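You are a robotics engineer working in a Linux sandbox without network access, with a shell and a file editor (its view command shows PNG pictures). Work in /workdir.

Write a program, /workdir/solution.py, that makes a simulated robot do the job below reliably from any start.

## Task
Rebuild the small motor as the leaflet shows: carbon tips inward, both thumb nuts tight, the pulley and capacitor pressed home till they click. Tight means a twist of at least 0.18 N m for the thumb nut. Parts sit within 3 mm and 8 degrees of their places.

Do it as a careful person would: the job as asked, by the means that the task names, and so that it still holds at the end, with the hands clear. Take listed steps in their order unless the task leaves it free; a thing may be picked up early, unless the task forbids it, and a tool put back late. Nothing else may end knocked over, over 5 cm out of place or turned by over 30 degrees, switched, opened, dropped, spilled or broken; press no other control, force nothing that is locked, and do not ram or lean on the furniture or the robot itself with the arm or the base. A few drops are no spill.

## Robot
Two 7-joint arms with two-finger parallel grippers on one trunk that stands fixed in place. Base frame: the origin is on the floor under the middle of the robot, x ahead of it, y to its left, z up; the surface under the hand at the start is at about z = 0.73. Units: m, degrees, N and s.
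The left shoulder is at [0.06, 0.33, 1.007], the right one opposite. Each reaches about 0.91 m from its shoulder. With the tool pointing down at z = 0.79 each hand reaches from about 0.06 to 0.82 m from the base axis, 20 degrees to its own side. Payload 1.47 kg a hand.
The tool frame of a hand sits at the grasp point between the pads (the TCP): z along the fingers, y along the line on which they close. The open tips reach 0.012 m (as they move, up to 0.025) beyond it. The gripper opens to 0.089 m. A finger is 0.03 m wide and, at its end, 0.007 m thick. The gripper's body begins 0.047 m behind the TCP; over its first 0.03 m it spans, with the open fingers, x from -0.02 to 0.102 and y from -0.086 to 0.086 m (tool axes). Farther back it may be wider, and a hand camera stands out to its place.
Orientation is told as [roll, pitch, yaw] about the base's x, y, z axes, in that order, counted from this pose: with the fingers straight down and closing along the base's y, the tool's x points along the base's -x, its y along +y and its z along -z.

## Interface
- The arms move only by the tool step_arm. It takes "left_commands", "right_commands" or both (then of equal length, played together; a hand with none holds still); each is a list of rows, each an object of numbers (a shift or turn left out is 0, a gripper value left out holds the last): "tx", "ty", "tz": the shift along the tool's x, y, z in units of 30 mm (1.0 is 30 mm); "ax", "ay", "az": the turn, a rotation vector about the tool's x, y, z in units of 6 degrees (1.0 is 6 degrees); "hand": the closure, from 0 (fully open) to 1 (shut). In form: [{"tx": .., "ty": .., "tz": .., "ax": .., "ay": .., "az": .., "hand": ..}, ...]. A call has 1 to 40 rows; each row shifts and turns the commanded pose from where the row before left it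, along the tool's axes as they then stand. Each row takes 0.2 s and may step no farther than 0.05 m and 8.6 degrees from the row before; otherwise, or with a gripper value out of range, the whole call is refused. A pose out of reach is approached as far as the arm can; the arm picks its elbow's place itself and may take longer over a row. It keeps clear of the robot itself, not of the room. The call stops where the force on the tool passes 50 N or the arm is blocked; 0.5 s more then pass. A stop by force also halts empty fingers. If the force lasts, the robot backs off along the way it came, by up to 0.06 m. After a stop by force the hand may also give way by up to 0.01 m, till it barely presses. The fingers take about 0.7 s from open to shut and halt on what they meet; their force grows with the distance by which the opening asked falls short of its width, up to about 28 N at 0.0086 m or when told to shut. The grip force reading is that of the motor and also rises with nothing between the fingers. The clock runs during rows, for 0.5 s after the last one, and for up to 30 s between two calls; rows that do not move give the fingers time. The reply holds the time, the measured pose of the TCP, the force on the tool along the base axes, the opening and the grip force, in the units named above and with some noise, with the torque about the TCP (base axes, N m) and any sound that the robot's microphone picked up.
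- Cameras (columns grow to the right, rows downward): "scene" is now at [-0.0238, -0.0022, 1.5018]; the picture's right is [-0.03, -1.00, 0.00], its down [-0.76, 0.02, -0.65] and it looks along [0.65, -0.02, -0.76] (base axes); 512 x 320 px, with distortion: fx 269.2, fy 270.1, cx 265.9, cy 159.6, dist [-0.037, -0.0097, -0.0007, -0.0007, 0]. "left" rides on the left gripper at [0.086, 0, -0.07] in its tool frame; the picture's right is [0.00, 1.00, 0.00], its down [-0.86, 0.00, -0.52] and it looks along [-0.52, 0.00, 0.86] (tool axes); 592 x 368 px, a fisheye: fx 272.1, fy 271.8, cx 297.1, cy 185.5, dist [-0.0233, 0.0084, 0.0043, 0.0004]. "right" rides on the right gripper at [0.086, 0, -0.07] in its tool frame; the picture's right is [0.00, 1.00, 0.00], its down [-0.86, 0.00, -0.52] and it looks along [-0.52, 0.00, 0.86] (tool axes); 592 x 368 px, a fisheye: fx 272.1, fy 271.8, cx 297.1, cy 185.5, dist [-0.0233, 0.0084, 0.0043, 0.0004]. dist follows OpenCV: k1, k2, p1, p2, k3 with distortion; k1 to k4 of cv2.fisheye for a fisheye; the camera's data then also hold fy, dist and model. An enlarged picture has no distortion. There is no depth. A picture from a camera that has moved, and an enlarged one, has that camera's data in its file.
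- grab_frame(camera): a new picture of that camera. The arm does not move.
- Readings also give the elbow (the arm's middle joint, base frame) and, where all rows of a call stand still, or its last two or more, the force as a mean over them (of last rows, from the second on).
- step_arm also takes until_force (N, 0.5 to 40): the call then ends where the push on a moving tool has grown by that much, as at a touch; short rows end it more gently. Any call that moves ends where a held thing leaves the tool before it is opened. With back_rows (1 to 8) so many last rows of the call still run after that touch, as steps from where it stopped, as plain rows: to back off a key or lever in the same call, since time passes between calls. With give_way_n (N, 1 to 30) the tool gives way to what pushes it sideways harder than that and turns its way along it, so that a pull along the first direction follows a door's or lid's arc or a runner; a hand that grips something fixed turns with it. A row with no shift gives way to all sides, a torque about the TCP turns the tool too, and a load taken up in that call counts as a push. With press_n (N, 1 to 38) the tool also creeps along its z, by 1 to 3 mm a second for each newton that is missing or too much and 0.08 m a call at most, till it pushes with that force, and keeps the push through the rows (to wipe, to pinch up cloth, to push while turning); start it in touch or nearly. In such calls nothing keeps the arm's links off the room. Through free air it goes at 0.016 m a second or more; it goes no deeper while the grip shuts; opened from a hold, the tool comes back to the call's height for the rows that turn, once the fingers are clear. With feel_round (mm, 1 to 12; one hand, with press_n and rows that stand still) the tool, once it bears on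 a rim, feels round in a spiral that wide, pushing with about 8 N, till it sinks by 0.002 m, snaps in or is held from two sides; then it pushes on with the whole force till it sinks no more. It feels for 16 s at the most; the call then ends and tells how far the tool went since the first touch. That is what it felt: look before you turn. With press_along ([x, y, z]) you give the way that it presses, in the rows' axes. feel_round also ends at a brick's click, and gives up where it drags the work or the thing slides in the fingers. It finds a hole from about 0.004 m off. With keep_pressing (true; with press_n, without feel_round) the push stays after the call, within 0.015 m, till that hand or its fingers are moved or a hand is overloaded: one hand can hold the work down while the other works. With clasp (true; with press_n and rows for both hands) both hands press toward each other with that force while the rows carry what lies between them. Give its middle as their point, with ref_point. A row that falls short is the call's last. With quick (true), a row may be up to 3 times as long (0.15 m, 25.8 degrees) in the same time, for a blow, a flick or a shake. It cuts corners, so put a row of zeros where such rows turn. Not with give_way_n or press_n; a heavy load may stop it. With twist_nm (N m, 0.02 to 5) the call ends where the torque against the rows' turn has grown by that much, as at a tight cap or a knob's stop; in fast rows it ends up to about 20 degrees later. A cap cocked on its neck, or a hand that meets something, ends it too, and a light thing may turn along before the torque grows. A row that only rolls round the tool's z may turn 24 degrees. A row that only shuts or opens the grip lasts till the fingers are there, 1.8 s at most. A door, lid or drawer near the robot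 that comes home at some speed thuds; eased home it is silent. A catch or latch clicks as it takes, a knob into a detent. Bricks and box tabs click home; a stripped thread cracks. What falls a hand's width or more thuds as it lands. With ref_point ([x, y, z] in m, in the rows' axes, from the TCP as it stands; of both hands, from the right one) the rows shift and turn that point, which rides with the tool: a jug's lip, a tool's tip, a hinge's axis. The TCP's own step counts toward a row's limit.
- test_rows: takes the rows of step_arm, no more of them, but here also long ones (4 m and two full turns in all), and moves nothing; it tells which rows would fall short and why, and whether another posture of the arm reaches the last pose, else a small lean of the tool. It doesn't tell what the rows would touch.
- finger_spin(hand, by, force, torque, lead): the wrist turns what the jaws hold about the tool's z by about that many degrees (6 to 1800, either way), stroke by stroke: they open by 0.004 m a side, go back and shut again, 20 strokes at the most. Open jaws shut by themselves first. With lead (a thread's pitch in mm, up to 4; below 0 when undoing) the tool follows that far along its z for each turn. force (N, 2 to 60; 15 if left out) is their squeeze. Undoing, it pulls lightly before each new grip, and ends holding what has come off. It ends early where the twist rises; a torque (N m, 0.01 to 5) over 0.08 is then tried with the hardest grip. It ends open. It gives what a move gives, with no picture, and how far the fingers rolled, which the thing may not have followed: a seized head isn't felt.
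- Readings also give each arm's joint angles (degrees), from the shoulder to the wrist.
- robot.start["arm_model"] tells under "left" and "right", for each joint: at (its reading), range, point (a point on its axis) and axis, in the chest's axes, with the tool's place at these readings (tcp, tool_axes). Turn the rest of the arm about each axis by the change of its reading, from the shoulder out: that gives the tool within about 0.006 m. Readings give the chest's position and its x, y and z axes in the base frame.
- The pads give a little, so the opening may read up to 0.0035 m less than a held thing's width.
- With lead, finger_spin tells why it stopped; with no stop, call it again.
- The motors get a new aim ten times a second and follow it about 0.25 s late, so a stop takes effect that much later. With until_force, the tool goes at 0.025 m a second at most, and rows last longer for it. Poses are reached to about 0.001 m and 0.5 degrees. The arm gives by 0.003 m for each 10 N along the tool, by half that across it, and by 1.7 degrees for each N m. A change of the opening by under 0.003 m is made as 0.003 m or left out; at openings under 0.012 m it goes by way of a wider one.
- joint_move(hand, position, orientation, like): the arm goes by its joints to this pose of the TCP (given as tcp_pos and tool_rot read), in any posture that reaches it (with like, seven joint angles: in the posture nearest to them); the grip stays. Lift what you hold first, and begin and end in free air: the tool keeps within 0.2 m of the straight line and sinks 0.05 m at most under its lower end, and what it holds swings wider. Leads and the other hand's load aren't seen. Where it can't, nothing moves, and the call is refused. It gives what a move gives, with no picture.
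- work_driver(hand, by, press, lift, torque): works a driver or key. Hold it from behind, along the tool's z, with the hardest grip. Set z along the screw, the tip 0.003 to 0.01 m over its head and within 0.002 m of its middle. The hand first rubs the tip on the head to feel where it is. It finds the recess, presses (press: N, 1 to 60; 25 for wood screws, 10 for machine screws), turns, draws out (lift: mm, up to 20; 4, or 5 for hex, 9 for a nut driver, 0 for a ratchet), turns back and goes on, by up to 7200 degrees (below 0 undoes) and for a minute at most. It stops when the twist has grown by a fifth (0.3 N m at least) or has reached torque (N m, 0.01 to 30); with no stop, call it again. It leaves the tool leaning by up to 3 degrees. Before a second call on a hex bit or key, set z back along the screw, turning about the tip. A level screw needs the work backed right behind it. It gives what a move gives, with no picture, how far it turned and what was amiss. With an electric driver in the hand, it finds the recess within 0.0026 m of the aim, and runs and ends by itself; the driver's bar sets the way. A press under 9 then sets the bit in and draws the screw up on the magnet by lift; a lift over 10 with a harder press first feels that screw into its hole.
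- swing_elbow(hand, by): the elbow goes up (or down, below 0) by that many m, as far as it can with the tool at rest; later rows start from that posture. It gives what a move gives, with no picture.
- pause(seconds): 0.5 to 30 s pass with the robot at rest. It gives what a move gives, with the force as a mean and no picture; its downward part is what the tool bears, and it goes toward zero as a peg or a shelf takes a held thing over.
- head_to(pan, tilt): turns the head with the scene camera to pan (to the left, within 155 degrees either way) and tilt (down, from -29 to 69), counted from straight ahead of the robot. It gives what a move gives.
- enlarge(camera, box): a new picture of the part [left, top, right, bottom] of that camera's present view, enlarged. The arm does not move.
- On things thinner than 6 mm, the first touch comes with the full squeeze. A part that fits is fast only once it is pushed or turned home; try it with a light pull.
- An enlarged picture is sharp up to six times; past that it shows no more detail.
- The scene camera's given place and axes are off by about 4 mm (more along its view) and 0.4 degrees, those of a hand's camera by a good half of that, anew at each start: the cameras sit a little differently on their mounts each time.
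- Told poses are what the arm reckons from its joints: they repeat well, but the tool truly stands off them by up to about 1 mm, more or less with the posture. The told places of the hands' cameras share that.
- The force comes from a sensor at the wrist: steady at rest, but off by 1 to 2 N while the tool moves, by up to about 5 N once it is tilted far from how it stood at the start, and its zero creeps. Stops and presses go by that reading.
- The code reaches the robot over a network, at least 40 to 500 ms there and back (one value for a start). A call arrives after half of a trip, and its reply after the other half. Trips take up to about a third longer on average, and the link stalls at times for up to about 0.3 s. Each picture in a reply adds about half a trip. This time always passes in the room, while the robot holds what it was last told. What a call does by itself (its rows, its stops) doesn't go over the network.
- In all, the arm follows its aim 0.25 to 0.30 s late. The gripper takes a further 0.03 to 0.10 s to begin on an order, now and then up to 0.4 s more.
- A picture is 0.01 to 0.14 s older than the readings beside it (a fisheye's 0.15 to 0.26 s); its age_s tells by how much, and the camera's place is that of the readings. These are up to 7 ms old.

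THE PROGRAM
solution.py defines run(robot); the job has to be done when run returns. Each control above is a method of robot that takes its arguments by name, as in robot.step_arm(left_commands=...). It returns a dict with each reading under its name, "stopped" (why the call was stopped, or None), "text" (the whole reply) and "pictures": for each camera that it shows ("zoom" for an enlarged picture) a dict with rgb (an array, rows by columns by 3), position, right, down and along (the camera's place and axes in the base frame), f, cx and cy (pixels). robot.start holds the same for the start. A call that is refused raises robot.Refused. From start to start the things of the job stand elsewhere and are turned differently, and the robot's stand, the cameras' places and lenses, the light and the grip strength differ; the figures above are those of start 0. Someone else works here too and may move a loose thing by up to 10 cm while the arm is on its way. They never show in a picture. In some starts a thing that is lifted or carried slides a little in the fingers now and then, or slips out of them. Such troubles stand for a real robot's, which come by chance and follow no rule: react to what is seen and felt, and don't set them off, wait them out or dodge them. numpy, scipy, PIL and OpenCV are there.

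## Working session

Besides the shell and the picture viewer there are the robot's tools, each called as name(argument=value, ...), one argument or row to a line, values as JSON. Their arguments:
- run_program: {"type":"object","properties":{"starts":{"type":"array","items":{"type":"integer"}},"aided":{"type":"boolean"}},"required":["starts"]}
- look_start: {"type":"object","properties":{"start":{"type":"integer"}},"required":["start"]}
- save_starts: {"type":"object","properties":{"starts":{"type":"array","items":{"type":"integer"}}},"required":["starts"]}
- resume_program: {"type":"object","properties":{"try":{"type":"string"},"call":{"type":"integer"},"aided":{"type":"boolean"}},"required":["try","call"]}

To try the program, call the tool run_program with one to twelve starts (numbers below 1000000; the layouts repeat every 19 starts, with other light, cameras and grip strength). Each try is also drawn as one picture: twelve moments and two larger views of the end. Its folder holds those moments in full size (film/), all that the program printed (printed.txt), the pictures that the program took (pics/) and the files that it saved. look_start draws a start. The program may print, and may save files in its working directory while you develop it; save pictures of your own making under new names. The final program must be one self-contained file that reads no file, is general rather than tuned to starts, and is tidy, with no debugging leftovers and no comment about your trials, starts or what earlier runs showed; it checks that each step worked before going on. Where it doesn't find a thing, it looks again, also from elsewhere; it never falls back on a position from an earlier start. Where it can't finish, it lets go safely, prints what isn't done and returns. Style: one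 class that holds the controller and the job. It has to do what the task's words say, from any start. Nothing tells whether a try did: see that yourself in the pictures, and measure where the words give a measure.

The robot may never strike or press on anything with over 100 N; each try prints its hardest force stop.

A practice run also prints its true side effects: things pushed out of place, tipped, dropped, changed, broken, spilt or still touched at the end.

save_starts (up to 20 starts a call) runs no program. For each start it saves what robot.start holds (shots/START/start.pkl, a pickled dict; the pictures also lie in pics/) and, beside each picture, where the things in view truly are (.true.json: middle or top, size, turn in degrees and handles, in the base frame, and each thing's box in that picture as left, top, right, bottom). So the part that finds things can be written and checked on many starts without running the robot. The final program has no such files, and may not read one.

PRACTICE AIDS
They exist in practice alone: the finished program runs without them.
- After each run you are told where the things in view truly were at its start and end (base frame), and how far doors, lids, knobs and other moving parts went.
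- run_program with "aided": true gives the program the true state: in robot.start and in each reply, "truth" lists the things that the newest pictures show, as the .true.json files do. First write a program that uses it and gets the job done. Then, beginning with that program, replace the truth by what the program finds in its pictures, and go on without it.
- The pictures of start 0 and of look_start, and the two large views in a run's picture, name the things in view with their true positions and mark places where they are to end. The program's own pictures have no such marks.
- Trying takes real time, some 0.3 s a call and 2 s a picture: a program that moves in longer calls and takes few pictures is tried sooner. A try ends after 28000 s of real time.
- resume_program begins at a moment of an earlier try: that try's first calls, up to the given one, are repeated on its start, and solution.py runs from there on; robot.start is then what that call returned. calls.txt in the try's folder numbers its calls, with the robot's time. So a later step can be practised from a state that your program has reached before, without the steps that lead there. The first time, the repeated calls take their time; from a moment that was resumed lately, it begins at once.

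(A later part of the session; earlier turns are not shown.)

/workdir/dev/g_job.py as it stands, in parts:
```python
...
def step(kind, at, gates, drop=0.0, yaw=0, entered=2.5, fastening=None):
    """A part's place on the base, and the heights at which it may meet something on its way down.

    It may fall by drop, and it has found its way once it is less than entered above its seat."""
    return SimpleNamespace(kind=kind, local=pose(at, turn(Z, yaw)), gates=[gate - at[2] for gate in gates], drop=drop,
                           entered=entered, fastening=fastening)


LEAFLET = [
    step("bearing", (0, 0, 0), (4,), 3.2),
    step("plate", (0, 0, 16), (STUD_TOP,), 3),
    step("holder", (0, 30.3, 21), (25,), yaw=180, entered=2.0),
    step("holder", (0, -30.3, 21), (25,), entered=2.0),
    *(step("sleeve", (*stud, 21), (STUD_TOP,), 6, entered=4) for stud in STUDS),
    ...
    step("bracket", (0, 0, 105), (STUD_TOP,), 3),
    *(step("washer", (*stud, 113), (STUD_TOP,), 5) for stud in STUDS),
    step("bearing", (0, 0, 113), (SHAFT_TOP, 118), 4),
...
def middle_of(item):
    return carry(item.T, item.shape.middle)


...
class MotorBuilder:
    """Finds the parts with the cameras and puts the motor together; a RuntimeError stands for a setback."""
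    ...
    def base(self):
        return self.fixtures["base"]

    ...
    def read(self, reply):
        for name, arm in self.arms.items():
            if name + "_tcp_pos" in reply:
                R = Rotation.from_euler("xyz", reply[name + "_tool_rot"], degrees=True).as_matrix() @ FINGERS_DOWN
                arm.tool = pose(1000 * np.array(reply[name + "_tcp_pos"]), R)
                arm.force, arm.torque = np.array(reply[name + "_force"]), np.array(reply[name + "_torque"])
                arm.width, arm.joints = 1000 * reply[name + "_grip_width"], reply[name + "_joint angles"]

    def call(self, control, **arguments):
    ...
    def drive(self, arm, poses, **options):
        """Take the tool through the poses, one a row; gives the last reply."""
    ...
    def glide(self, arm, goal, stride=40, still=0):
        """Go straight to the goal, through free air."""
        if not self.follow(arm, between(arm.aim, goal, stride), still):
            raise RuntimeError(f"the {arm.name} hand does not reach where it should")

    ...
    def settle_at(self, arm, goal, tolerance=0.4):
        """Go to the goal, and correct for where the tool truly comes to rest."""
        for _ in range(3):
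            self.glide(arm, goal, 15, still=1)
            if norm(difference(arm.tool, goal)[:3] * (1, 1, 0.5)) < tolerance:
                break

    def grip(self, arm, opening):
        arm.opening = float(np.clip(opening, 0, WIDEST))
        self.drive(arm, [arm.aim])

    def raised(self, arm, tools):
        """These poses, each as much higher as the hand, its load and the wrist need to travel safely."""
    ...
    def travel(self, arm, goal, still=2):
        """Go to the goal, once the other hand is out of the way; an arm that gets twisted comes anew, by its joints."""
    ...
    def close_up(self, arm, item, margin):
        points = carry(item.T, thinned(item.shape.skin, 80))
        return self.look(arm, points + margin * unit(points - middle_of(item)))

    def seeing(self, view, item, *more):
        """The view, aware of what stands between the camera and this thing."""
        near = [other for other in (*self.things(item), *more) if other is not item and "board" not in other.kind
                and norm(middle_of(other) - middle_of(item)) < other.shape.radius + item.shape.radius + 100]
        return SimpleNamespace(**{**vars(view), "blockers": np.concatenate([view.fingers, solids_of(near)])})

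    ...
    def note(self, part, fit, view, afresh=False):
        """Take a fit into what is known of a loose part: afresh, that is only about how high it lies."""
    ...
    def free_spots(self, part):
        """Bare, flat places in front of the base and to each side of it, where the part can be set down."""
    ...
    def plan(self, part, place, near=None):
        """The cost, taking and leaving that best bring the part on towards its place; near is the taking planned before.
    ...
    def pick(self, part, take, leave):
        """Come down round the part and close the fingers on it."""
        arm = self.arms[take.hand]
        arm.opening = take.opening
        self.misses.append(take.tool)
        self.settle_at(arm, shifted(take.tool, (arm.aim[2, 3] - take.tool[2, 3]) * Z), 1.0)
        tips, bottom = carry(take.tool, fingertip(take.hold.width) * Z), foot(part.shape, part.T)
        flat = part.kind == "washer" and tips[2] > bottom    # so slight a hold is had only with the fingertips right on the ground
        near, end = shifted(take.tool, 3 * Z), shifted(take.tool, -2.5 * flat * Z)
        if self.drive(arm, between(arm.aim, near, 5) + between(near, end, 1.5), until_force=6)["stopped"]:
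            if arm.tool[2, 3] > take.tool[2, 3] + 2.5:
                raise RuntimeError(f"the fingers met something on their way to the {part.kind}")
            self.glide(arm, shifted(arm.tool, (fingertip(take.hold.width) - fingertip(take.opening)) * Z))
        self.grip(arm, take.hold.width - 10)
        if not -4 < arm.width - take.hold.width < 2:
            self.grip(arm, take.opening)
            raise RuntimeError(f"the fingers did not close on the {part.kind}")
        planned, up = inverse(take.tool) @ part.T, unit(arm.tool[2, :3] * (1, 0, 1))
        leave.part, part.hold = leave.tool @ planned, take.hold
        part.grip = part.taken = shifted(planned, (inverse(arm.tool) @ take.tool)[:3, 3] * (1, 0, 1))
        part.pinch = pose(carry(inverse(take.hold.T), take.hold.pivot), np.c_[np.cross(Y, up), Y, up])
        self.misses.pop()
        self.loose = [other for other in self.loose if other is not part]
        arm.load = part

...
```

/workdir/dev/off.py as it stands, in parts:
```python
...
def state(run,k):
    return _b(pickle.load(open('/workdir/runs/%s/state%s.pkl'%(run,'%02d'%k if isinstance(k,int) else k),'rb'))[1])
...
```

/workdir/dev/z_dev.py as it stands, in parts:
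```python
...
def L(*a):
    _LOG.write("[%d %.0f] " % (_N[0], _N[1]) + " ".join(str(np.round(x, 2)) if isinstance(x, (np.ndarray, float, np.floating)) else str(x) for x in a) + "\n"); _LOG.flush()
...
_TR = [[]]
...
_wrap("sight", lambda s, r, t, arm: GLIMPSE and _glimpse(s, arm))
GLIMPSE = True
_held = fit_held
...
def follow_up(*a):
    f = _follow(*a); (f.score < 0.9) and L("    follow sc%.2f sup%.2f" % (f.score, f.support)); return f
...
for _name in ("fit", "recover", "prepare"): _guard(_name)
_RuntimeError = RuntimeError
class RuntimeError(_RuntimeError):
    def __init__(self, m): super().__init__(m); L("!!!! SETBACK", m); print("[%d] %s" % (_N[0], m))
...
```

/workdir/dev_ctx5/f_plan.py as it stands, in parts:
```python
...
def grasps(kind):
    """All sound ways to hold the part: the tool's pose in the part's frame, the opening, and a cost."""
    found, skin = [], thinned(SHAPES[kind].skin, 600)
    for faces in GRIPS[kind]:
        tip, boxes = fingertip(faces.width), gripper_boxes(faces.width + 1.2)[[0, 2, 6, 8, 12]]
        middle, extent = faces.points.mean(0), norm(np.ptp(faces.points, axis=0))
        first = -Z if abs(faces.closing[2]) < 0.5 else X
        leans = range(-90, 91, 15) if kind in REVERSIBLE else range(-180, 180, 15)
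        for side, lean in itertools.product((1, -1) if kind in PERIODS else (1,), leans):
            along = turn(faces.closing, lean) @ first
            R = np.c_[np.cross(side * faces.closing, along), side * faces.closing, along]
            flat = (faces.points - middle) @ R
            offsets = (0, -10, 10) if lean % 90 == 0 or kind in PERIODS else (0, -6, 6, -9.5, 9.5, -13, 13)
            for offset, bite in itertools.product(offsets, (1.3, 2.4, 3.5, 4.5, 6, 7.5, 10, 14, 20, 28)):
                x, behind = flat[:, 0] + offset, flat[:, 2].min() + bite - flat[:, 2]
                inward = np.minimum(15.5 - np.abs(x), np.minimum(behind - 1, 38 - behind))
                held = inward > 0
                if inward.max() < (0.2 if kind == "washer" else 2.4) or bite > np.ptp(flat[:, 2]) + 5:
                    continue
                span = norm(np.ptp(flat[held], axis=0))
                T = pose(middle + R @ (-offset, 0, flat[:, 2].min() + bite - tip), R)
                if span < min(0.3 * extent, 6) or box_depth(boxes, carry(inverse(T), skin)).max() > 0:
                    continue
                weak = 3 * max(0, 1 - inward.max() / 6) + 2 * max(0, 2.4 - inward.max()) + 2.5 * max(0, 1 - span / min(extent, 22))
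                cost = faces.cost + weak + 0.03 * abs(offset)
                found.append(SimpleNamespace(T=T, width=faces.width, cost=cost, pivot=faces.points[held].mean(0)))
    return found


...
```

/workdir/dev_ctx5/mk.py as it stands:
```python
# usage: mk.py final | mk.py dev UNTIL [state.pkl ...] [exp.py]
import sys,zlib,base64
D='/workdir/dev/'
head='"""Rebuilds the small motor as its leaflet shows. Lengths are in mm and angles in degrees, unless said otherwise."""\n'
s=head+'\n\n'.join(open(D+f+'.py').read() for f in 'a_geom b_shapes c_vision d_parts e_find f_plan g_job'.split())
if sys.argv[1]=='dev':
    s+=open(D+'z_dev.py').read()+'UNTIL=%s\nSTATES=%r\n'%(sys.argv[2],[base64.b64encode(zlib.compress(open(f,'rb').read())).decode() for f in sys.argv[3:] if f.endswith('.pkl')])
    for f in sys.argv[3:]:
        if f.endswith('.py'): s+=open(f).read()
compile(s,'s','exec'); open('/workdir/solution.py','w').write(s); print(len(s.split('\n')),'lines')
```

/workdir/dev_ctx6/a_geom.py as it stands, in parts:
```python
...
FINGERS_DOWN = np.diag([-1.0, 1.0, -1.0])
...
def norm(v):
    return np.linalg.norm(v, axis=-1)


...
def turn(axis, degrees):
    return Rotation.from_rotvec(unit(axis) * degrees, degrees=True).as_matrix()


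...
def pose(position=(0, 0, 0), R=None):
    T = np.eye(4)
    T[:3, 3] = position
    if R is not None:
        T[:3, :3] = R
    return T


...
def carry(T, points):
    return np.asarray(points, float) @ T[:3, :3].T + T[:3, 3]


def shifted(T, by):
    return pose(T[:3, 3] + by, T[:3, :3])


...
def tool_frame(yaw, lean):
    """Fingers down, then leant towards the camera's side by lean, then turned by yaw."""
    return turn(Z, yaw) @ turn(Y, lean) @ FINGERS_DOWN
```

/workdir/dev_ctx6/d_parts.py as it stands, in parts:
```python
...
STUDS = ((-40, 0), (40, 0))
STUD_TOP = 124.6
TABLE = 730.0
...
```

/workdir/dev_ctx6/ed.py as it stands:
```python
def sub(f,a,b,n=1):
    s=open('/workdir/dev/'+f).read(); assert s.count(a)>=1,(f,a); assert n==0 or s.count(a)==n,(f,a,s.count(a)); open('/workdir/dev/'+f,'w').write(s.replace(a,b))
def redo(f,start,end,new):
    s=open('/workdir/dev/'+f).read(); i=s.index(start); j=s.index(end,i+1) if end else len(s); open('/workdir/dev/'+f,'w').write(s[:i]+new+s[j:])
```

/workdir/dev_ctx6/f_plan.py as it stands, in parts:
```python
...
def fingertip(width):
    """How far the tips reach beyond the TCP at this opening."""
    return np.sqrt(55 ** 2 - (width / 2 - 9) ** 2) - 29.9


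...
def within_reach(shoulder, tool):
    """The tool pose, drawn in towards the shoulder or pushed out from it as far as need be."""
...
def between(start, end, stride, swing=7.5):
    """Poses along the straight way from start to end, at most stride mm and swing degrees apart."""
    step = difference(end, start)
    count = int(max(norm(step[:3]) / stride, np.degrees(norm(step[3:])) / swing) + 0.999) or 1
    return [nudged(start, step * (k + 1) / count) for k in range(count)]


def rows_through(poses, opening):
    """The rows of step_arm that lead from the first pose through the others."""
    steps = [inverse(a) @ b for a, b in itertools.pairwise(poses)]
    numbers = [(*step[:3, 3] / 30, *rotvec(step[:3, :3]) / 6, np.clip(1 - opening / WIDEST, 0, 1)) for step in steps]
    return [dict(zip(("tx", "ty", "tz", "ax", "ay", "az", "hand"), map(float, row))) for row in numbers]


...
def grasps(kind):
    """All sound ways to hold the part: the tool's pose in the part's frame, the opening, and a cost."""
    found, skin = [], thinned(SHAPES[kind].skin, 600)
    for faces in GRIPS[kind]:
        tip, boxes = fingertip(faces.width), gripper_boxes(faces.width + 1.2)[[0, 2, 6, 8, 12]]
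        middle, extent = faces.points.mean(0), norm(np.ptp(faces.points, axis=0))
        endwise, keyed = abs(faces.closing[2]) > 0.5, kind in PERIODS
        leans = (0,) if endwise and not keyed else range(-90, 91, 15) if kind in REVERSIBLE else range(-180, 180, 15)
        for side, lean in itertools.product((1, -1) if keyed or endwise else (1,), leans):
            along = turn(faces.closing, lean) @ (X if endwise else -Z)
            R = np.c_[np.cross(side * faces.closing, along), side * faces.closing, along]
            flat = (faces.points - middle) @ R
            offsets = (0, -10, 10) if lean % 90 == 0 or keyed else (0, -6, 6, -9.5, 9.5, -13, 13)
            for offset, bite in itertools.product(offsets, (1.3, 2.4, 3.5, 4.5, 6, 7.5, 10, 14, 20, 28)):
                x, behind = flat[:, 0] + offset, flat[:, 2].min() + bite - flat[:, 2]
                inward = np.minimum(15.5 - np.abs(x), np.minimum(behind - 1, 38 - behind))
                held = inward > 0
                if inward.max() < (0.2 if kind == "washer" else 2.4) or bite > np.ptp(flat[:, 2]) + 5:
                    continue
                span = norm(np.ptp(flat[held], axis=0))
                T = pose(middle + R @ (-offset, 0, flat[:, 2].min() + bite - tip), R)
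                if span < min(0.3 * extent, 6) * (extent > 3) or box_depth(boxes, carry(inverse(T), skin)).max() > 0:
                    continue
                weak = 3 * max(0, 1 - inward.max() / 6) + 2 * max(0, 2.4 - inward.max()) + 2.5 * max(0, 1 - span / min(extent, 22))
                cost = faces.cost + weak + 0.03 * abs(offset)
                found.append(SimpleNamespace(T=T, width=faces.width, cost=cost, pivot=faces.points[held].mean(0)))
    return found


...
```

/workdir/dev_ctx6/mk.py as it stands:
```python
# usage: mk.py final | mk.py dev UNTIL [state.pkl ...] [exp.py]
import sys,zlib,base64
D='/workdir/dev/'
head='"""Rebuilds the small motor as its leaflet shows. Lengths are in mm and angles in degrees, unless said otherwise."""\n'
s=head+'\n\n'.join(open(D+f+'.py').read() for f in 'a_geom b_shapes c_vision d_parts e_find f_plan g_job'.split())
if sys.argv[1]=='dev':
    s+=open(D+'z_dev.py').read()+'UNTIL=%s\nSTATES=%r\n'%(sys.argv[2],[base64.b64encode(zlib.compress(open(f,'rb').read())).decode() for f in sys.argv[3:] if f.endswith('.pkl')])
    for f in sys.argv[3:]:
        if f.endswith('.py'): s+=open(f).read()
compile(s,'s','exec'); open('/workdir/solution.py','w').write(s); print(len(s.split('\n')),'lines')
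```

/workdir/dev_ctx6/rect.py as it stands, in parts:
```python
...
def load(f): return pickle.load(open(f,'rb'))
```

```bash
cd /workdir; grep -a "RESULT\|VARIANT" runs/022_start57/log.txt runs/022_start61/log.txt | cut -c1-200 | sed 's/runs.022_start//; s/log.txt://'; grep -a "w1[5-9]\.\|w2[0-1]\." runs/022_start57/log.txt | head -5 | cut -c1-160; ls runs/022_start57 | head -30
```

```text
57/[53 173] VARIANT 0 20 18.8 z 754.8 [-4.6  1.9 11.5]
57/[54 175] RESULT w 18.4 z 755.2 [-2.7  3.  11.4] grasp 1.3
57/[56 178] RESULT lifted 18.0 0.0 [([0.572, -0.497, 0.731], 0)]
57/[63 188] VARIANT 0 3 19.8 z 755.1 [-0.8 -0.1  2.1]
57/[64 190] RESULT w 20.0 z 755.1 [-0.4  1.3  2.8] grasp 0.1
57/[66 193] RESULT lifted 20.0 0.0 [([0.573, -0.496, 0.731], 0)]
57/[74 205] VARIANT 0 0 16.5 z 755.0 [-0.6 -0.2  0.2]
57/[75 207] RESULT w 17.2 z 756.7 [-1.5  0.6  3.4] grasp 1.1
57/[77 210] RESULT lifted 16.8 0.0 [([0.573, -0.495, 0.731], 0)]
57/[84 220] VARIANT 4 12 19.3 z 755.9 [-2.6  0.3  5.9]
57/[85 222] RESULT w 19.6 z 756.2 [-1.6  0.5  7.5] grasp 1.8
57/[87 225] RESULT lifted 18.8 0.1 [([0.573, -0.495, 0.731], 0)]
57/[94 237] VARIANT 0 35 10 z 754.9 [-10.3   2.9  19.7]
57/[95 240] RESULT w 10.0 z 757.0 [-4.1  4.4 20.9] grasp 2.8
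57/[97 242] RESULT lifted 9.2 0.0 [([0.574, -0.493, 0.731], 0)]
57/[106 256] VARIANT 0 28 18.3 z 754.9 [-7.7  1.8 16.3]
57/[107 258] RESULT w 17.2 z 756.4 [ 0.   0.4 12.7] grasp 0.1
57/[109 262] RESULT lifted 18.4 0.2 [([0.576, -0.492, 0.731], 0)]
57/[118 277] VARIANT 0 28 19.3 z 754.8 [-3.6  1.4 13.4]
57/[119 280] RESULT w 16.4 z 756.5 [-0.6  0.2 11.5] grasp 4.5
57/[121 281] RESULT lifted 18.8 0.1 [([0.574, -0.494, 0.731], 0)]
57/[130 294] VARIANT 0 12 19.3 z 754.9 [-4.2  1.1  7.9]
57/[131 296] RESULT w 18.8 z 755.2 [-2.3  0.8  7.2] grasp 0.1
57/[133 300] RESULT lifted 18.8 0.1 [([0.575, -0.493, 0.731], 0)]
57/[142 312] VARIANT 0 3 19.3 z 755.1 [-0.9  0.2  2.4]
57/[143 314] RESULT w 19.2 z 755.3 [-0.5 -0.2  2.9] grasp 0.3
57/[145 317] RESULT lifted 18.8 0.2 [([0.575, -0.493, 0.731], 0)]
61/[59 177] VARIANT 0 3 19.3 z 754.9 [-0.4  1.   1.9]
61/[60 179] RESULT w 18.5 z 755.4 [-0.8  0.8  3.4] grasp 1.4
61/[62 182] RESULT lifted 18.2 0.1 [([0.593, -0.537, 0.731], 0)]
61/[69 191] VARIANT 0 12 19.3 z 755.0 [-2.1  1.   6.8]
61/[70 193] RESULT w 19.1 z 755.2 [-1.3  0.5  7.2] grasp 0.4
61/[72 196] RESULT lifted 19.1 0.0 [([0.592, -0.536, 0.731], 0)]
61/[81 208] VARIANT 0 28 19.3 z 754.9 [-7.5  2.3 14.8]
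61/[82 210] RESULT w 20.8 z 755.2 [-1.7 -1.4 12.4] grasp 1.6
61/[84 213] RESULT lifted 19.5 0.0 [([0.59, -0.54, 0.731], 0)]
61/[93 227] VARIANT 0 28 18.3 z 754.8 [-3.1  1.3 12.7]
61/[94 229] RESULT w 18.5 z 755.3 [-2.9  0.4 13.2] grasp 2.0
61/[96 232] RESULT lifted 18.2 0.1 [([0.589, -0.539, 0.731], 0)]
61/[103 244] VARIANT 0 35 10 z 754.8 [-9.7  3.  18.7]
61/[104 246] RESULT w 5.6 z 756.7 [-3.2  2.4 19.4] grasp 3.4
61/[106 248] RESULT lifted 9.9 0.1 [([0.59, -0.538, 0.731], 0)]
61/[115 260] VARIANT 4 12 19.3 z 755.9 [-2.4  1.2  7.2]
61/[116 262] RESULT w 19.5 z 756.1 [-1.9  0.8  7.2] grasp 1.2
61/[118 265] RESULT lifted 18.8 0.1 [([0.59, -0.538, 0.731], 0)]
61/[124 275] VARIANT 0 0 16.5 z 755.0 [-0.2  0.5  0.9]
61/[125 277] RESULT w 16.8 z 756.6 [-1.   0.5  3.3] grasp 0.3
61/[127 280] RESULT lifted 16.8 0.0 [([0.59, -0.538, 0.731], 0)]
61/[136 292] VARIANT 0 3 19.8 z 755.0 [-0.8  0.6  2.4]
61/[137 294] RESULT w 20.1 z 755.1 [-0.5 -1.3  2.9] grasp 1.1
61/[139 297] RESULT lifted 20.1 0.1 [([0.59, -0.536, 0.731], 0)]
61/[148 309] VARIANT 0 20 18.8 z 754.8 [-6.3  2.  11.3]
61/[149 311] RESULT w 18.8 z 755.1 [-2.7  1.5 10.9] grasp 1.2
61/[151 314] RESULT lifted 18.2 0.0 [([0.59, -0.534, 0.731], 0)]
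[42 148]   step_a r 1  [ 527.1 -231.1  767.7] F [-0.3 -0.1  0.1] M [ 0.01 -0.06  0.  ] w18.4 
[43 153]   step_a r 21  [ 562.7 -494.4  791.9] F [-0.7  0.   0. ] M [ 0.01 -0.11 -0.01] w18.4 
[44 157]   step_a r 16 {'until_force': 4} [ 564.2 -494.   755.3] F [-0.3 -0.2  0.5] M [ 0.01 -0.05 -0.01] w18.4  stopped in row 16 (right hand): FORCE
[54 175]   step_a r 5  [ 575.8 -495.4  755.2] F [-2.7  3.  11.4] M [0.2 0.1 0. ] w18.4 
[55 178]   step_a r 13  [ 575.9 -494.9  769.5] F [-0.3  0.3  0. ] M [-0.04 -0.05 -0.01] w18.0 
calls.txt
film
film.png
log.txt
pics
printed.txt
solution.py
state_end.pkl
truth.pkl
v008.pkl
v010.pkl
v012.pkl
v014.pkl
v016.pkl
v018.pkl
v022.pkl
v024.pkl
v026.pkl
v028.pkl
v030.pkl
v033.pkl
v034.pkl
v035.pkl
v037.pkl
v039.pkl
v048.pkl
v056.pkl
v060.pkl
v066.pkl
v070.pkl
```

```bash
cd /workdir; cat > /tmp/e1.py <<'EOF'
exec(open('/workdir/dev/ed.py').read())
sub('z_dev.py','GLIMPSE = True','GLIMPSE = False')
sub('g_job.py','*(step("washer", (*stud, 113), (STUD_TOP,), 5) for stud in STUDS)','*(step("washer", (*stud, 113), (STUD_TOP,), 7) for stud in STUDS)')
EOF
python /tmp/e1.py
cat > dev/x_wash2.py <<'EOF'

def experiment(b):
    arm = b.arms["right"]
    part = min((p for p in b.loose if p.kind == "washer"), key=lambda p: middle_of(p)[2])
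    tw = lambda: [(t["centre"], t["tilt"]) for t in _TR[0] if t["name"] == "washer" and norm(1000 * np.array(t["centre"][:2]) - part.T[:2, 3]) < 40]
    variants = [("spin", 0, 2), ("spin", 0, 6), ("spin", 0, 15), ("pinch", 25, 14), ("pinch", 45, 14), ("pinch", 60, 14), ("pinch", 45, 18), ("spin", 0, 3.5)]
    for how, lean, ask in variants:
        c = middle_of(part); R = tool_frame(np.degrees(np.arctan2(*(c - arm.shoulder)[1::-1])) + 180, 0)
        arm.opening = 28
        b.travel(arm, pose((*c[:2], TABLE + 62), R))
        view = b.seeing(b.close_up(arm, part, 14), part); fit = follow_up(part.shape, part.T, view, 14); b.note(part, fit, view, True)
        c = middle_of(part); R = tool_frame(np.degrees(np.arctan2(*(c - arm.shoulder)[1::-1])) + 180, lean)
        corner = np.array([-15.0 * (lean > 0), 0, 24])
        goal = pose(np.r_[c[:2], TABLE] - R @ corner, R); low = (carry(goal, np.array([[-16, 0, 25.0], [16, 0, 25]]))[:, 2]).min(); goal = shifted(goal, (TABLE - low) * Z)
        b.glide(arm, shifted(goal, 25 * Z)); b.settle_at(arm, shifted(goal, 8 * Z))
        b.drive(arm, between(arm.aim, shifted(goal, -6 * Z), 1.0), until_force=3)
        b.drive(arm, [shifted(arm.aim, -0.8 * Z)] * 2)
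        L("VARIANT", how, lean, ask, "above sharp", arm.tool[2, 3] - goal[2, 3], arm.force)
        if how == "spin":
            r = b.call("finger_spin", hand="right", by=-200, force=ask, lead=-0.02); arm.aim = arm.tool
            L("TEXT", r["text"][-600:])
        else:
            arm.opening = ask; r = b.drive(arm, [arm.aim] * 5)
        L("RESULT w", arm.width, "z", arm.tool[2, 3] - goal[2, 3], arm.force, "grasp", r[arm.name + "_grasp_force"])
        down = arm.tool
        rows = rows_through([arm.aim] + between(arm.aim, shifted(down, 15 * Z), 2) + [shifted(down, 15 * Z)] * 2, 0)
        for row in rows: row.pop("hand")
        r = b.call("step_arm", right_commands=rows); arm.aim = arm.tool
        b.close_up(arm, part, 30); L("RESULT lifted", arm.width, r[arm.name + "_grasp_force"], tw())
        rows = rows_through([arm.aim] + between(arm.aim, shifted(down, 2 * Z), 3), 0)
        for row in rows: row.pop("hand")
        b.call("step_arm", right_commands=rows); arm.aim = arm.tool; b.grip(arm, 30)
EOF
python - <<'EOF'
import pickle
from types import SimpleNamespace
v,st,who,cam=pickle.load(open('/workdir/runs/022_start57/v048.pkl','rb'))
n,se=pickle.load(open('/workdir/runs/022_start57/state_end.pkl','rb'))
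st['head']=se['head']; pickle.dump((48,st),open('/tmp/s48.pkl','wb')); print(who,cam)
EOF
sed -n 44,52p runs/022_start57/calls.txt | cut -c1-120; python dev/mk.py dev 19 /tmp/s48.pkl dev/x_wash2.py
```

```text
close_up right
44 157.3 s step_arm
45 158.5 s step_arm
46 161.1 s step_arm
47 163.9 s step_arm
48 164.1 s enlarge
49 165.7 s step_arm
50 166.9 s step_arm
51 168.1 s step_arm
52 170.9 s step_arm
2233 lines
```

resume_program(
  try="022_start57",
  call=48,
  aided=true,
)

```text
start 57: the program ran to its end; ended at 341 s after 100 calls; force stops 1, the hardest at 50 N; side effects: none; picture: runs/023_start57/film.png
truly, at the start (base frame, m): ball bearing middle [0.518, 0.108, 0.734], turned -177.0 degrees; ball bearing middle [0.519, -0.193, 0.745], turned -19.0 degrees; brush plate middle [0.54, 0.32, 0.751], turned -90.0 degrees; brush holder middle [0.453, 0.243, 0.747], turned -115.0 degrees; brush holder middle [0.617, 0.294, 0.747], turned -164.0 degrees; spacer sleeve middle [0.653, 0.414, 0.736], turned 0.0 degrees; spacer sleeve middle [0.469, 0.279, 0.754], turned 172.0 degrees; spacer sleeve middle [0.475, -0.157, 0.754], turned -131.0 degrees; spacer sleeve middle [0.561, -0.147, 0.754], turned -105.0 degrees; small stator middle [0.721, 0.29, 0.762], turned -169.0 degrees; wound rotor middle [0.739, -0.289, 0.8], turned -25.0 degrees; cooling fan middle [0.664, -0.344, 0.748], turned -91.0 degrees; bearing bracket middle [0.563, -0.304, 0.753], turned 91.0 degrees; washer middle [0.529, -0.241, 0.748], turned -91.0 degrees; washer middle [0.528, -0.291, 0.748], turned -91.0 degrees; thumb nut middle [0.469, -0.231, 0.747], turned 105.0 degrees
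truly, at the end (base frame, m): ball bearing middle [0.518, 0.108, 0.734], turned -177.0 degrees; ball bearing middle [0.519, -0.193, 0.745], turned -19.0 degrees; brush plate middle [0.54, 0.32, 0.751], turned -90.0 degrees; brush holder middle [0.453, 0.243, 0.747], turned -115.0 degrees; brush holder middle [0.617, 0.294, 0.747], turned -164.0 degrees; spacer sleeve middle [0.653, 0.414, 0.736], turned 0.0 degrees; spacer sleeve middle [0.469, 0.279, 0.754], turned 172.0 degrees; spacer sleeve middle [0.475, -0.157, 0.754], turned -131.0 degrees; spacer sleeve middle [0.561, -0.147, 0.754], turned -105.0 degrees; small stator middle [0.721, 0.29, 0.762], turned -169.0 degrees; wound rotor middle [0.739, -0.289, 0.8], turned -25.0 degrees; cooling fan middle [0.664, -0.344, 0.748], turned -91.0 degrees; bearing bracket middle [0.563, -0.304, 0.753], turned 91.0 degrees; washer middle [0.576, -0.49, 0.731], turned -40.0 degrees; washer middle [0.528, -0.291, 0.748], turned -91.0 degrees; thumb nut middle [0.469, -0.231, 0.747], turned 105.0 degrees
built 0 t 340.4 calls 148 cpu 3
```

```bash
cd /workdir; grep -a "RESULT\|VARIANT\|finger\|stopped" runs/023_start57/log.txt | grep -av FORCE | sed 's/  */ /g' | cut -c1-330; grep -a -A8 TEXT runs/023_start57/log.txt | head -24 | cut -c1-250
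```

```text
[54 173] VARIANT spin 0 2 above sharp 0.0 [-0.9 0.2 2.2]
[55 189] finger r 0 {'by': -200, 'force': 2, 'lead': -0.02} [ 574.4 -497.2 757.1] F [-0.5 0.1 0.1] M [-0.01 -0.07 -0.01] w0.0 fingers rolled: -30.0 strokes: 1 stopped: the grip shut on nothing -30.0
fingers rolled: -30.0
stopped: the grip shut on nothing
[55 189] RESULT w 0.0 z 2.1 [-0.5 0.1 0.1] grasp 22.9
[57 192] RESULT lifted 0.0 23.0 [([0.575, -0.497, 0.731], 0)]
[67 206] VARIANT spin 0 6 above sharp -0.1 [-0.6 0.2 2.3]
[68 207] finger r 0 {'by': -200, 'force': 6, 'lead': -0.02} [ 576.5 -496.9 756.4] F [-0.7 0.1 1.3] M [-0.04 -0.06 0. ] w0.0 stops so far: 1, the hardest at 50 N stopped: the force on the tool passed its limit at 50 N (the readings are from after the stop); the commanded pose is now the measured one fingers rolled: 0.0 strokes: 0
stopped: the force on the tool passed its limit at 50 N (the readings are from after the stop); the commanded pose is now the measured one
fingers rolled: 0.0
[68 207] RESULT w 0.0 z 1.4 [-0.7 0.1 1.3] grasp 22.3
[69 209] step_a r 10 [ 576.6 -496.7 762.5] F [-0.4 0.2 0. ] M [-0.03 -0.07 -0.01] w0.0 stops so far: 1, the hardest at 50 N stopped in row 4 (right hand): the held thing left the tool; the commanded pose is now the measured one
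[70 209] RESULT lifted 0.0 22.9 [([0.575, -0.497, 0.731], 0)]
[79 221] VARIANT spin 0 15 above sharp -0.1 [-1.3 0. 2.5]
[80 224] finger r 0 {'by': -200, 'force': 15, 'lead': -0.02} [ 576. -495.9 756.1] F [-0.4 0. -0.2] M [-0.01 -0.06 0. ] w0.0 stops so far: 1, the hardest at 50 N fingers rolled: 0.0 strokes: 0 stopped: the grip shut on nothing 0.0
fingers rolled: 0.0
stopped: the grip shut on nothing
[80 224] RESULT w 0.0 z 1.1 [-0.4 0. -0.2] grasp 22.6
[81 224] step_a r 10 [ 576.1 -495.9 756.1] F [-0.5 0.2 -0.1] M [-0.04 -0.07 -0.01] w0.0 stops so far: 1, the hardest at 50 N stopped in row 1 (right hand): the held thing left the tool; the commanded pose is now the measured one
[82 224] RESULT lifted 0.0 22.0 [([0.576, -0.494, 0.731], 0)]
[83 226] step_a r 1 [ 576.1 -495.6 758.7] F [-0.3 0.1 0.1] M [-0.02 -0.04 -0.01] w0.0 stops so far: 1, the hardest at 50 N stopped in row 1 (right hand): the held thing left the tool; the commanded pose is now the measured one
[92 239] VARIANT pinch 25 14 above sharp -0.22 [0.1 0. 3.1]
[93 241] RESULT w 18.4 z -0.02 [ 0. -0.4 3.7] grasp 15.8
[95 244] RESULT lifted 18.4 16.6 [([0.576, -0.494, 0.746], 0)]
[105 263] VARIANT pinch 45 14 above sharp -0.59 [ 0.6 -0.7 3.7]
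[106 266] RESULT w 18.4 z -0.49 [ 0.8 -0.6 4.1] grasp 18.1
[108 268] RESULT lifted 18.4 17.8 [([0.576, -0.493, 0.746], 0)]
[117 288] VARIANT pinch 60 14 above sharp -0.86 [ 1.2 -0.9 4.2]
[118 290] RESULT w 18.4 z -0.76 [ 0.9 -0.8 4.9] grasp 17.5
[120 292] RESULT lifted 18.4 17.6 [([0.576, -0.492, 0.745], 0)]
[130 311] VARIANT pinch 45 18 above sharp -0.79 [ 0.7 -0.8 4.1]
[131 313] RESULT w 18.4 z -0.59 [1. 0.4 4.5] grasp 1.9
[133 316] RESULT lifted 18.4 2.3 [([0.577, -0.492, 0.746], 0)]
[143 334] VARIANT spin 0 3.5 above sharp 0.2 [-0.6 0.1 2.4]
[144 337] finger r 0 {'by': -200, 'force': 3.5, 'lead': -0.02} [ 577.4 -491.2 756.4] F [-0.2 0. 0.2] M [ 0. -0.03 -0.01] w0.0 stops so far: 1, the hardest at 50 N fingers rolled: 0.0 strokes: 0 stopped: the grip shut on nothing 0.0
fingers rolled: 0.0
stopped: the grip shut on nothing
[144 337] RESULT w 0.0 z 1.4 [-0.2 0. 0.2] grasp 22.0
[145 338] step_a r 10 [ 577.3 -490.9 761. ] F [-0.6 0.1 0. ] M [-0.01 -0.1 -0.01] w0.0 stops so far: 1, the hardest at 50 N stopped in row 3 (right hand): the held thing left the tool; the commanded pose is now the measured one
[146 338] RESULT lifted 0.0 23.1 [([0.576, -0.49, 0.731], 0)]
[55 189] TEXT , -21.2, -1.2, 130.9, -0.5, 70.3, 0.7]
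left_elbow: [0.017, 0.2929, 1.299]
right_tcp_pos: [0.5744, -0.4972, 0.7571]
right_tool_rot: [0.2, 0.0, 161.7]
right_force: [-0.5, 0.1, 0.1]
right_mean force: [-0.41, 0.1, 0.0]
right_torque: [-0.01, -0.07, -0.01]
right_grip_width: 0.0
right_grasp_force: 22.9
--
[68 207] TEXT 0.4969, 0.7564]
right_tool_rot: [0.0, 0.0, 161.9]
right_force: [-0.7, 0.1, 1.3]
right_torque: [-0.04, -0.06, 0.0]
right_grip_width: 0.0
right_grasp_force: 22.3
right_joint angles: [-45.4, 35.8, 29.4, 110.2, -26.2, 40.7, 17.7]
right_elbow: [0.225, -0.46, 1.218]
chest position: [0.0001, -0.0001, 1.007]
--
[80 224] TEXT 0.7]
left_elbow: [0.017, 0.2929, 1.299]
right_tcp_pos: [0.576, -0.4959, 0.7561]
right_tool_rot: [0.0, 0.2, 162.0]
```

```bash
cd /workdir; cat > /tmp/e1.py <<'EOF'
exec(open('/workdir/dev/ed.py').read())
sub('f_plan.py','(1.3, 2.4, 3.5, 4.5, 6, 7.5, 10, 14, 20, 28)','(3.5, 4.5, 6, 7.5, 10, 14, 20, 28)')
sub('f_plan.py','inward.max() < (0.2 if kind == "washer" else 2.4) or','inward.max() < 2.4 or')
sub('f_plan.py',' + 2 * max(0, 2.4 - inward.max()) + 2.5',' + 2.5')
sub('f_plan.py','''cost=cost, pivot=faces.points[held].mean(0)))
    return found
''','''cost=cost, pivot=faces.points[held].mean(0), grazing=False))
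    return found + [corner_hold(lean) for lean in (-30, 30, 45) if kind == "washer"]


def corner_hold(lean):
    """A washer that lies flat is too low for the pads' blunt ends, but not for their corners, grazing the ground."""
    R = turn(Y, lean) @ FINGERS_DOWN
    T = pose(2.3 * Z - R @ (-15 * np.sign(R[2, 0]), 0, fingertip(20) - 1), R)
    return SimpleNamespace(T=T, width=20, cost=8.0, pivot=Z, grazing=True)
''')
redo('g_job.py','        tips, bottom = carry(take.tool, fingertip','        self.grip(arm, take.hold.width - 10)','''        near, end = shifted(take.tool, 3 * Z), shifted(take.tool, -4 * take.hold.grazing * Z)
        if self.drive(arm, between(arm.aim, near, 5) + between(near, end, 1.5), until_force=6)["stopped"]:
            if arm.tool[2, 3] > take.tool[2, 3] + 2.5:
                raise RuntimeError(f"the fingers met something on their way to the {part.kind}")
            room = -0.8 if take.hold.grazing else fingertip(take.hold.width) - fingertip(take.opening)
            self.glide(arm, shifted(arm.tool, room * Z))
''')
EOF
python /tmp/e1.py; grep -n "extent > 3" dev/f_plan.py; grep -n "FINGERS_DOWN\b" dev/a_geom.py | head -3; grep -n "def tool_frame" -A5 dev/*.py | head; cat dev/off.py; cat /tmp/t9.py
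```

```text
215:                if span < min(0.3 * extent, 6) * (extent > 3) or box_depth(boxes, carry(inverse(T), skin)).max() > 0:
12:FINGERS_DOWN = np.diag([-1.0, 1.0, -1.0])
78:    return turn(Z, yaw) @ turn(Y, lean) @ FINGERS_DOWN
dev/a_geom.py:76:def tool_frame(yaw, lean):
dev/a_geom.py-77-    """Fingers down, then leant towards the camera's side by lean, then turned by yaw."""
dev/a_geom.py-78-    return turn(Z, yaw) @ turn(Y, lean) @ FINGERS_DOWN
# offline helper: loads the dev build without running; state(), view()
import os,sys,glob,time
os.chdir('/tmp')
_D='/workdir/dev/'
for _f in 'dv a_geom b_shapes c_vision d_parts e_find f_plan g_job z_dev'.split(): exec(compile(open(_D+_f+'.py').read(),_f,'exec'),globals())
UNTIL=99
def L(*a): print(*[np.round(x,2) if isinstance(x,(np.ndarray,float)) else x for x in a])
def _b(st):
    b=MotorBuilder.__new__(MotorBuilder); vars(b).update(dict(setbacks=0,misses=[],doubts=[],clicked=False)); vars(b).update(_fat(st))
    for p in b.loose: p.detours=None
    for a in b.arms.values(): a.berth=np.array([330.0, 580 * a.side, 1010])
    return b
def state(run,k):
    return _b(pickle.load(open('/workdir/runs/%s/state%s.pkl'%(run,'%02d'%k if isinstance(k,int) else k),'rb'))[1])
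def view(run,n):
    v,st,who,cam=pickle.load(open('/workdir/runs/%s/v%03d.pkl'%(run,n),'rb')); v=_fat(v); b=_b(st); v.who=who; v.cam=cam
    if cam in b.arms: v.fingers=finger_planes(b.arms[cam].tool,b.arms[cam].width)
    return v,b
def views(run,who=None):
    out=[]
    for f in sorted(glob.glob('/workdir/runs/%s/v[0-9]*.pkl'%run),key=lambda f:int(os.path.basename(f)[1:-4])):
        n=int(os.path.basename(f)[1:-4])
        if who is None or pickle.load(open(f,'rb'))[2] in who: out.append(n)
    return out
def truth_log(run):
    out={}; f=open('/workdir/runs/%s/truth.pkl'%run,'rb')
    while True:
        try: n,T=pickle.load(f); out[n]=T
        except EOFError: return out
def true_of(TL,n,kind,c):
    ts=[t for t in TL.get(n,[]) if _NM.get(t['name'],t['name'])==kind]
    t=min(ts,key=lambda t:norm(1000*np.array(t['centre'])-c)) if ts else None
    return (1000*np.array(t['centre']),t['tilt']) if t and norm(1000*np.array(t['centre'])-c)<15 else (None,None)
exec(open('/workdir/dev/off.py').read())
def L(*a): pass
run=sys.argv[1]
for k in map(int,sys.argv[2:]):
    b=state(run,0); place=LEAFLET[k]
    b.built=[thing(q.kind,b.base.T@q.local) for q in LEAFLET[:k]]
    early=set(KINDS[:k])-set(KINDS[k:]); b.loose=[q for q in b.loose if q.kind not in early]
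    p=[q for q in b.loose if q.kind==place.kind][0]; t0=time.process_time()
    holds=grasps(p.kind); leaves=b.rate_place(p,place,holds); t1=time.process_time(); D=detours(b.stops(p,holds),leaves); t2=time.process_time()
    lv=min(leaves,key=lambda o:o.cost+o.hold.cost)
    spot=b.free_spots(p)[0]; out=[]
    for R,_ in p.shape.rests:
        row=[]
        for yaw in (0,50,100,200):
            R2=turn(Z,yaw)@R; T=pose(spot-R2@p.shape.middle,R2); T=shifted(T,(spot[2]-foot(p.shape,T))*Z); takes=b.rate(p,T,holds)
            row.append('%.0f/%.0f'%(best_pair(takes,leaves)[0],best_pair(takes,D)[0]))
        out.append(' '.join(row))
    print(k,p.kind,len(holds),'%.1fs %.0fs'%(t1-t0,t2-t1),_gd(lv),' | '.join(out),flush=True)
```

```bash
cd /workdir; cat > /tmp/e1.py <<'EOF'
exec(open('/workdir/dev/ed.py').read())
sub('f_plan.py','min(0.3 * extent, 6) * (extent > 3) or','min(0.3 * extent, 6) or')
sub('z_dev.py','_RuntimeError = RuntimeError\n','''SABOTAGE = []
_come = MotorBuilder.come_over
def come_over(self, arm, leave, place):
    if arm.load.kind in SABOTAGE:
        SABOTAGE.remove(arm.load.kind); s = np.random.default_rng(int(arm.aim[0, 3] * 10)).uniform(0, 0.85)
        goal = self.raised(arm, pose(arm.aim[:3, 3] * (1 - s) + leave.tool[:3, 3] * s, arm.aim[:3, :3])[None])[0]
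        self.travel(arm, within_reach(arm.shoulder, goal)); o = arm.opening; self.grip(arm, o + 20); self.grip(arm, o)
        raise RuntimeError("test drop at %.2f" % s)
    return _come(self, arm, leave, place)
MotorBuilder.come_over = come_over
_RuntimeError = RuntimeError
''')
EOF
python /tmp/e1.py; cat > /tmp/t1.py <<'EOF'
exec(open('/workdir/dev/off.py').read())
b=state('021_start45',12); place=LEAFLET[12]
print(len(grasps('washer')))
for p in [q for q in b.loose if q.kind=='washer']:
    _,t,l=b.plan(p,place); r=b.plan(p,place,t); print(r[1].hold.grazing)
for spot in b.free_spots(p)+[carry(b.fixtures['right board'].T,(a,c,0)) for a,c in ((-60,-50),(0,-90),(-110,10),(-45,-25))]+[carry(b.base.T,(a,c,d)) for a,c,d in ((-100,0,-12),(0,-80,-12),(60,35,0),(-45,-42,0))]:
    p.T=pose(spot); p.detours=None; print(np.round(spot)); _,t,l=b.plan(p,place); r=b.plan(p,place,t); print(r[2] and r[1].hold.grazing)
EOF
python /tmp/t1.py
```

```text
204
    plan washer 3.6 left w 20 [10.  0. 21.] yaw-236 lean4 roll-4 c0.9 l0.0 | yaw-225 lean-0 roll0 c1.9 l4.6 
    plan washer 3.6 left w 20 [10.  0. 21.] yaw-236 lean4 roll-4 c0.9 l0.0 | yaw-225 lean-0 roll0 c1.9 l4.6 
False
    plan washer 4.8 left w 20 [-0.  0. 27.] yaw-248 lean26 roll-1 c0.8 l0.0 | yaw-225 lean30 roll0 c1.9 l3.4 
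    plan washer 4.8 left w 20 [-0.  0. 27.] yaw-248 lean26 roll-1 c0.8 l0.0 | yaw-225 lean30 roll0 c1.9 l3.4 
False
    spots [512. 127. 730.] [ 562. -388.  730.] [687. 342. 739.]
[512. 127. 730.]
    plan washer 9.1 right w 20 [-1.  0. 31.] yaw-135 lean30 roll0 c0.3 l0.0 | yaw-135 lean30 roll-0 c0.8 l0.0 
    spots [512. 127. 730.] [ 562. -388.  730.] [687. 342. 739.]
    plan washer 9.1 right w 20 [-1.  0. 31.] yaw-135 lean30 roll0 c0.3 l0.0 | yaw-135 lean30 roll-0 c0.8 l0.0 
True
[ 562. -388.  730.]
    plan washer 9.1 right w 20 [-1.  0. 31.] yaw-165 lean30 roll0 c0.3 l0.0 | yaw-135 lean30 roll-0 c0.8 l0.0 
    spots [512. 127. 730.] [ 562. -388.  730.] [687. 342. 739.]
    plan washer 9.1 right w 20 [-1.  0. 31.] yaw-165 lean30 roll0 c0.3 l0.0 | yaw-135 lean30 roll-0 c0.8 l0.0 
True
[687. 342. 739.]
    plan washer 9.2 left w 20 [-1.  0. 31.] yaw-180 lean30 roll0 c0.3 l0.0 | yaw-225 lean30 roll0 c0.8 l0.0 
    spots [512. 127. 730.] [ 562. -388.  730.] [687. 342. 739.]
    plan washer 9.2 left w 20 [-1.  0. 31.] yaw-180 lean30 roll0 c0.3 l0.0 | yaw-225 lean30 roll0 c0.8 l0.0 
True
[598. -95. 739.]
    plan washer 9.2 right w 20 [-1.  0. 31.] yaw-120 lean30 roll0 c0.4 l0.0 | yaw-135 lean30 roll-0 c0.8 l0.0 
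    spots [512. 127. 730.] [ 562. -388.  730.] [687. 342. 739.]
    plan washer 9.2 right w 20 [-1.  0. 31.] yaw-120 lean30 roll0 c0.4 l0.0 | yaw-135 lean30 roll-0 c0.8 l0.0 
True
[ 556. -154.  739.]
    plan washer 9.1 right w 20 [-1.  0. 31.] yaw-165 lean30 roll0 c0.3 l0.0 | yaw-135 lean30 roll-0 c0.8 l0.0 
    spots [512. 127. 730.] [ 562. -388.  730.] [687. 342. 739.]
    plan washer 9.1 right w 20 [-1.  0. 31.] yaw-165 lean30 roll0 c0.3 l0.0 | yaw-135 lean30 roll-0 c0.8 l0.0 
True
[660. -48. 739.]
    plan washer 9.1 right w 20 [-1.  0. 31.] yaw-150 lean30 roll0 c0.3 l0.0 | yaw-135 lean30 roll-0 c0.8 l0.0 
    spots [512. 127. 730.] [ 562. -388.  730.] [687. 342. 739.]
    plan washer 9.1 right w 20 [-1.  0. 31.] yaw-150 lean30 roll0 c0.3 l0.0 | yaw-135 lean30 roll-0 c0.8 l0.0 
True
[ 623. -111.  739.]
    plan washer 9.1 right w 20 [-1.  0. 31.] yaw-165 lean30 roll0 c0.3 l0.0 | yaw-135 lean30 roll-0 c0.8 l0.0 
    spots [512. 127. 730.] [ 562. -388.  730.] [687. 342. 739.]
    plan washer 9.1 right w 20 [-1.  0. 31.] yaw-165 lean30 roll0 c0.3 l0.0 | yaw-135 lean30 roll-0 c0.8 l0.0 
True
[654. 199. 731.]
    plan washer 10.1 left w 20 [ 6.  0. 30.] yaw-255 lean45 roll0 c0.9 l0.0 | yaw-210 lean45 roll0 c1.2 l0.0 
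    spots [512. 127. 730.] [ 562. -388.  730.] [687. 342. 739.]
    plan washer 10.1 left w 20 [ 6.  0. 30.] yaw-255 lean45 roll0 c0.9 l0.0 | yaw-210 lean45 roll0 c1.2 l0.0 
True
[575.  99. 731.]
    plan washer 9.9 left w 20 [ 6.  0. 30.] yaw-180 lean45 roll0 c0.7 l0.0 | yaw-210 lean45 roll0 c1.2 l0.0 
    spots [512. 127. 730.] [ 562. -388.  730.] [687. 342. 739.]
    plan washer 9.9 left w 20 [ 6.  0. 30.] yaw-180 lean45 roll0 c0.7 l0.0 | yaw-210 lean45 roll0 c1.2 l0.0 
True
[690.  39. 743.]
    spots [512. 127. 730.] [ 562. -388.  730.] [687. 342. 739.]
None
[612. 144. 743.]
    spots [512. 127. 730.] [ 562. -388.  730.] [687. 342. 739.]
None
```

```bash
cd /workdir; sed -i 's/width=20, cost=8.0/width=20, cost=6.0/' dev/f_plan.py; echo 'SABOTAGE[:] = ["washer", "capacitor"]' > dev/x_sab.py; python dev/mk.py dev 19 dev/x_sab.py; cp -r dev dev_ctx8
```

```text
2218 lines
```

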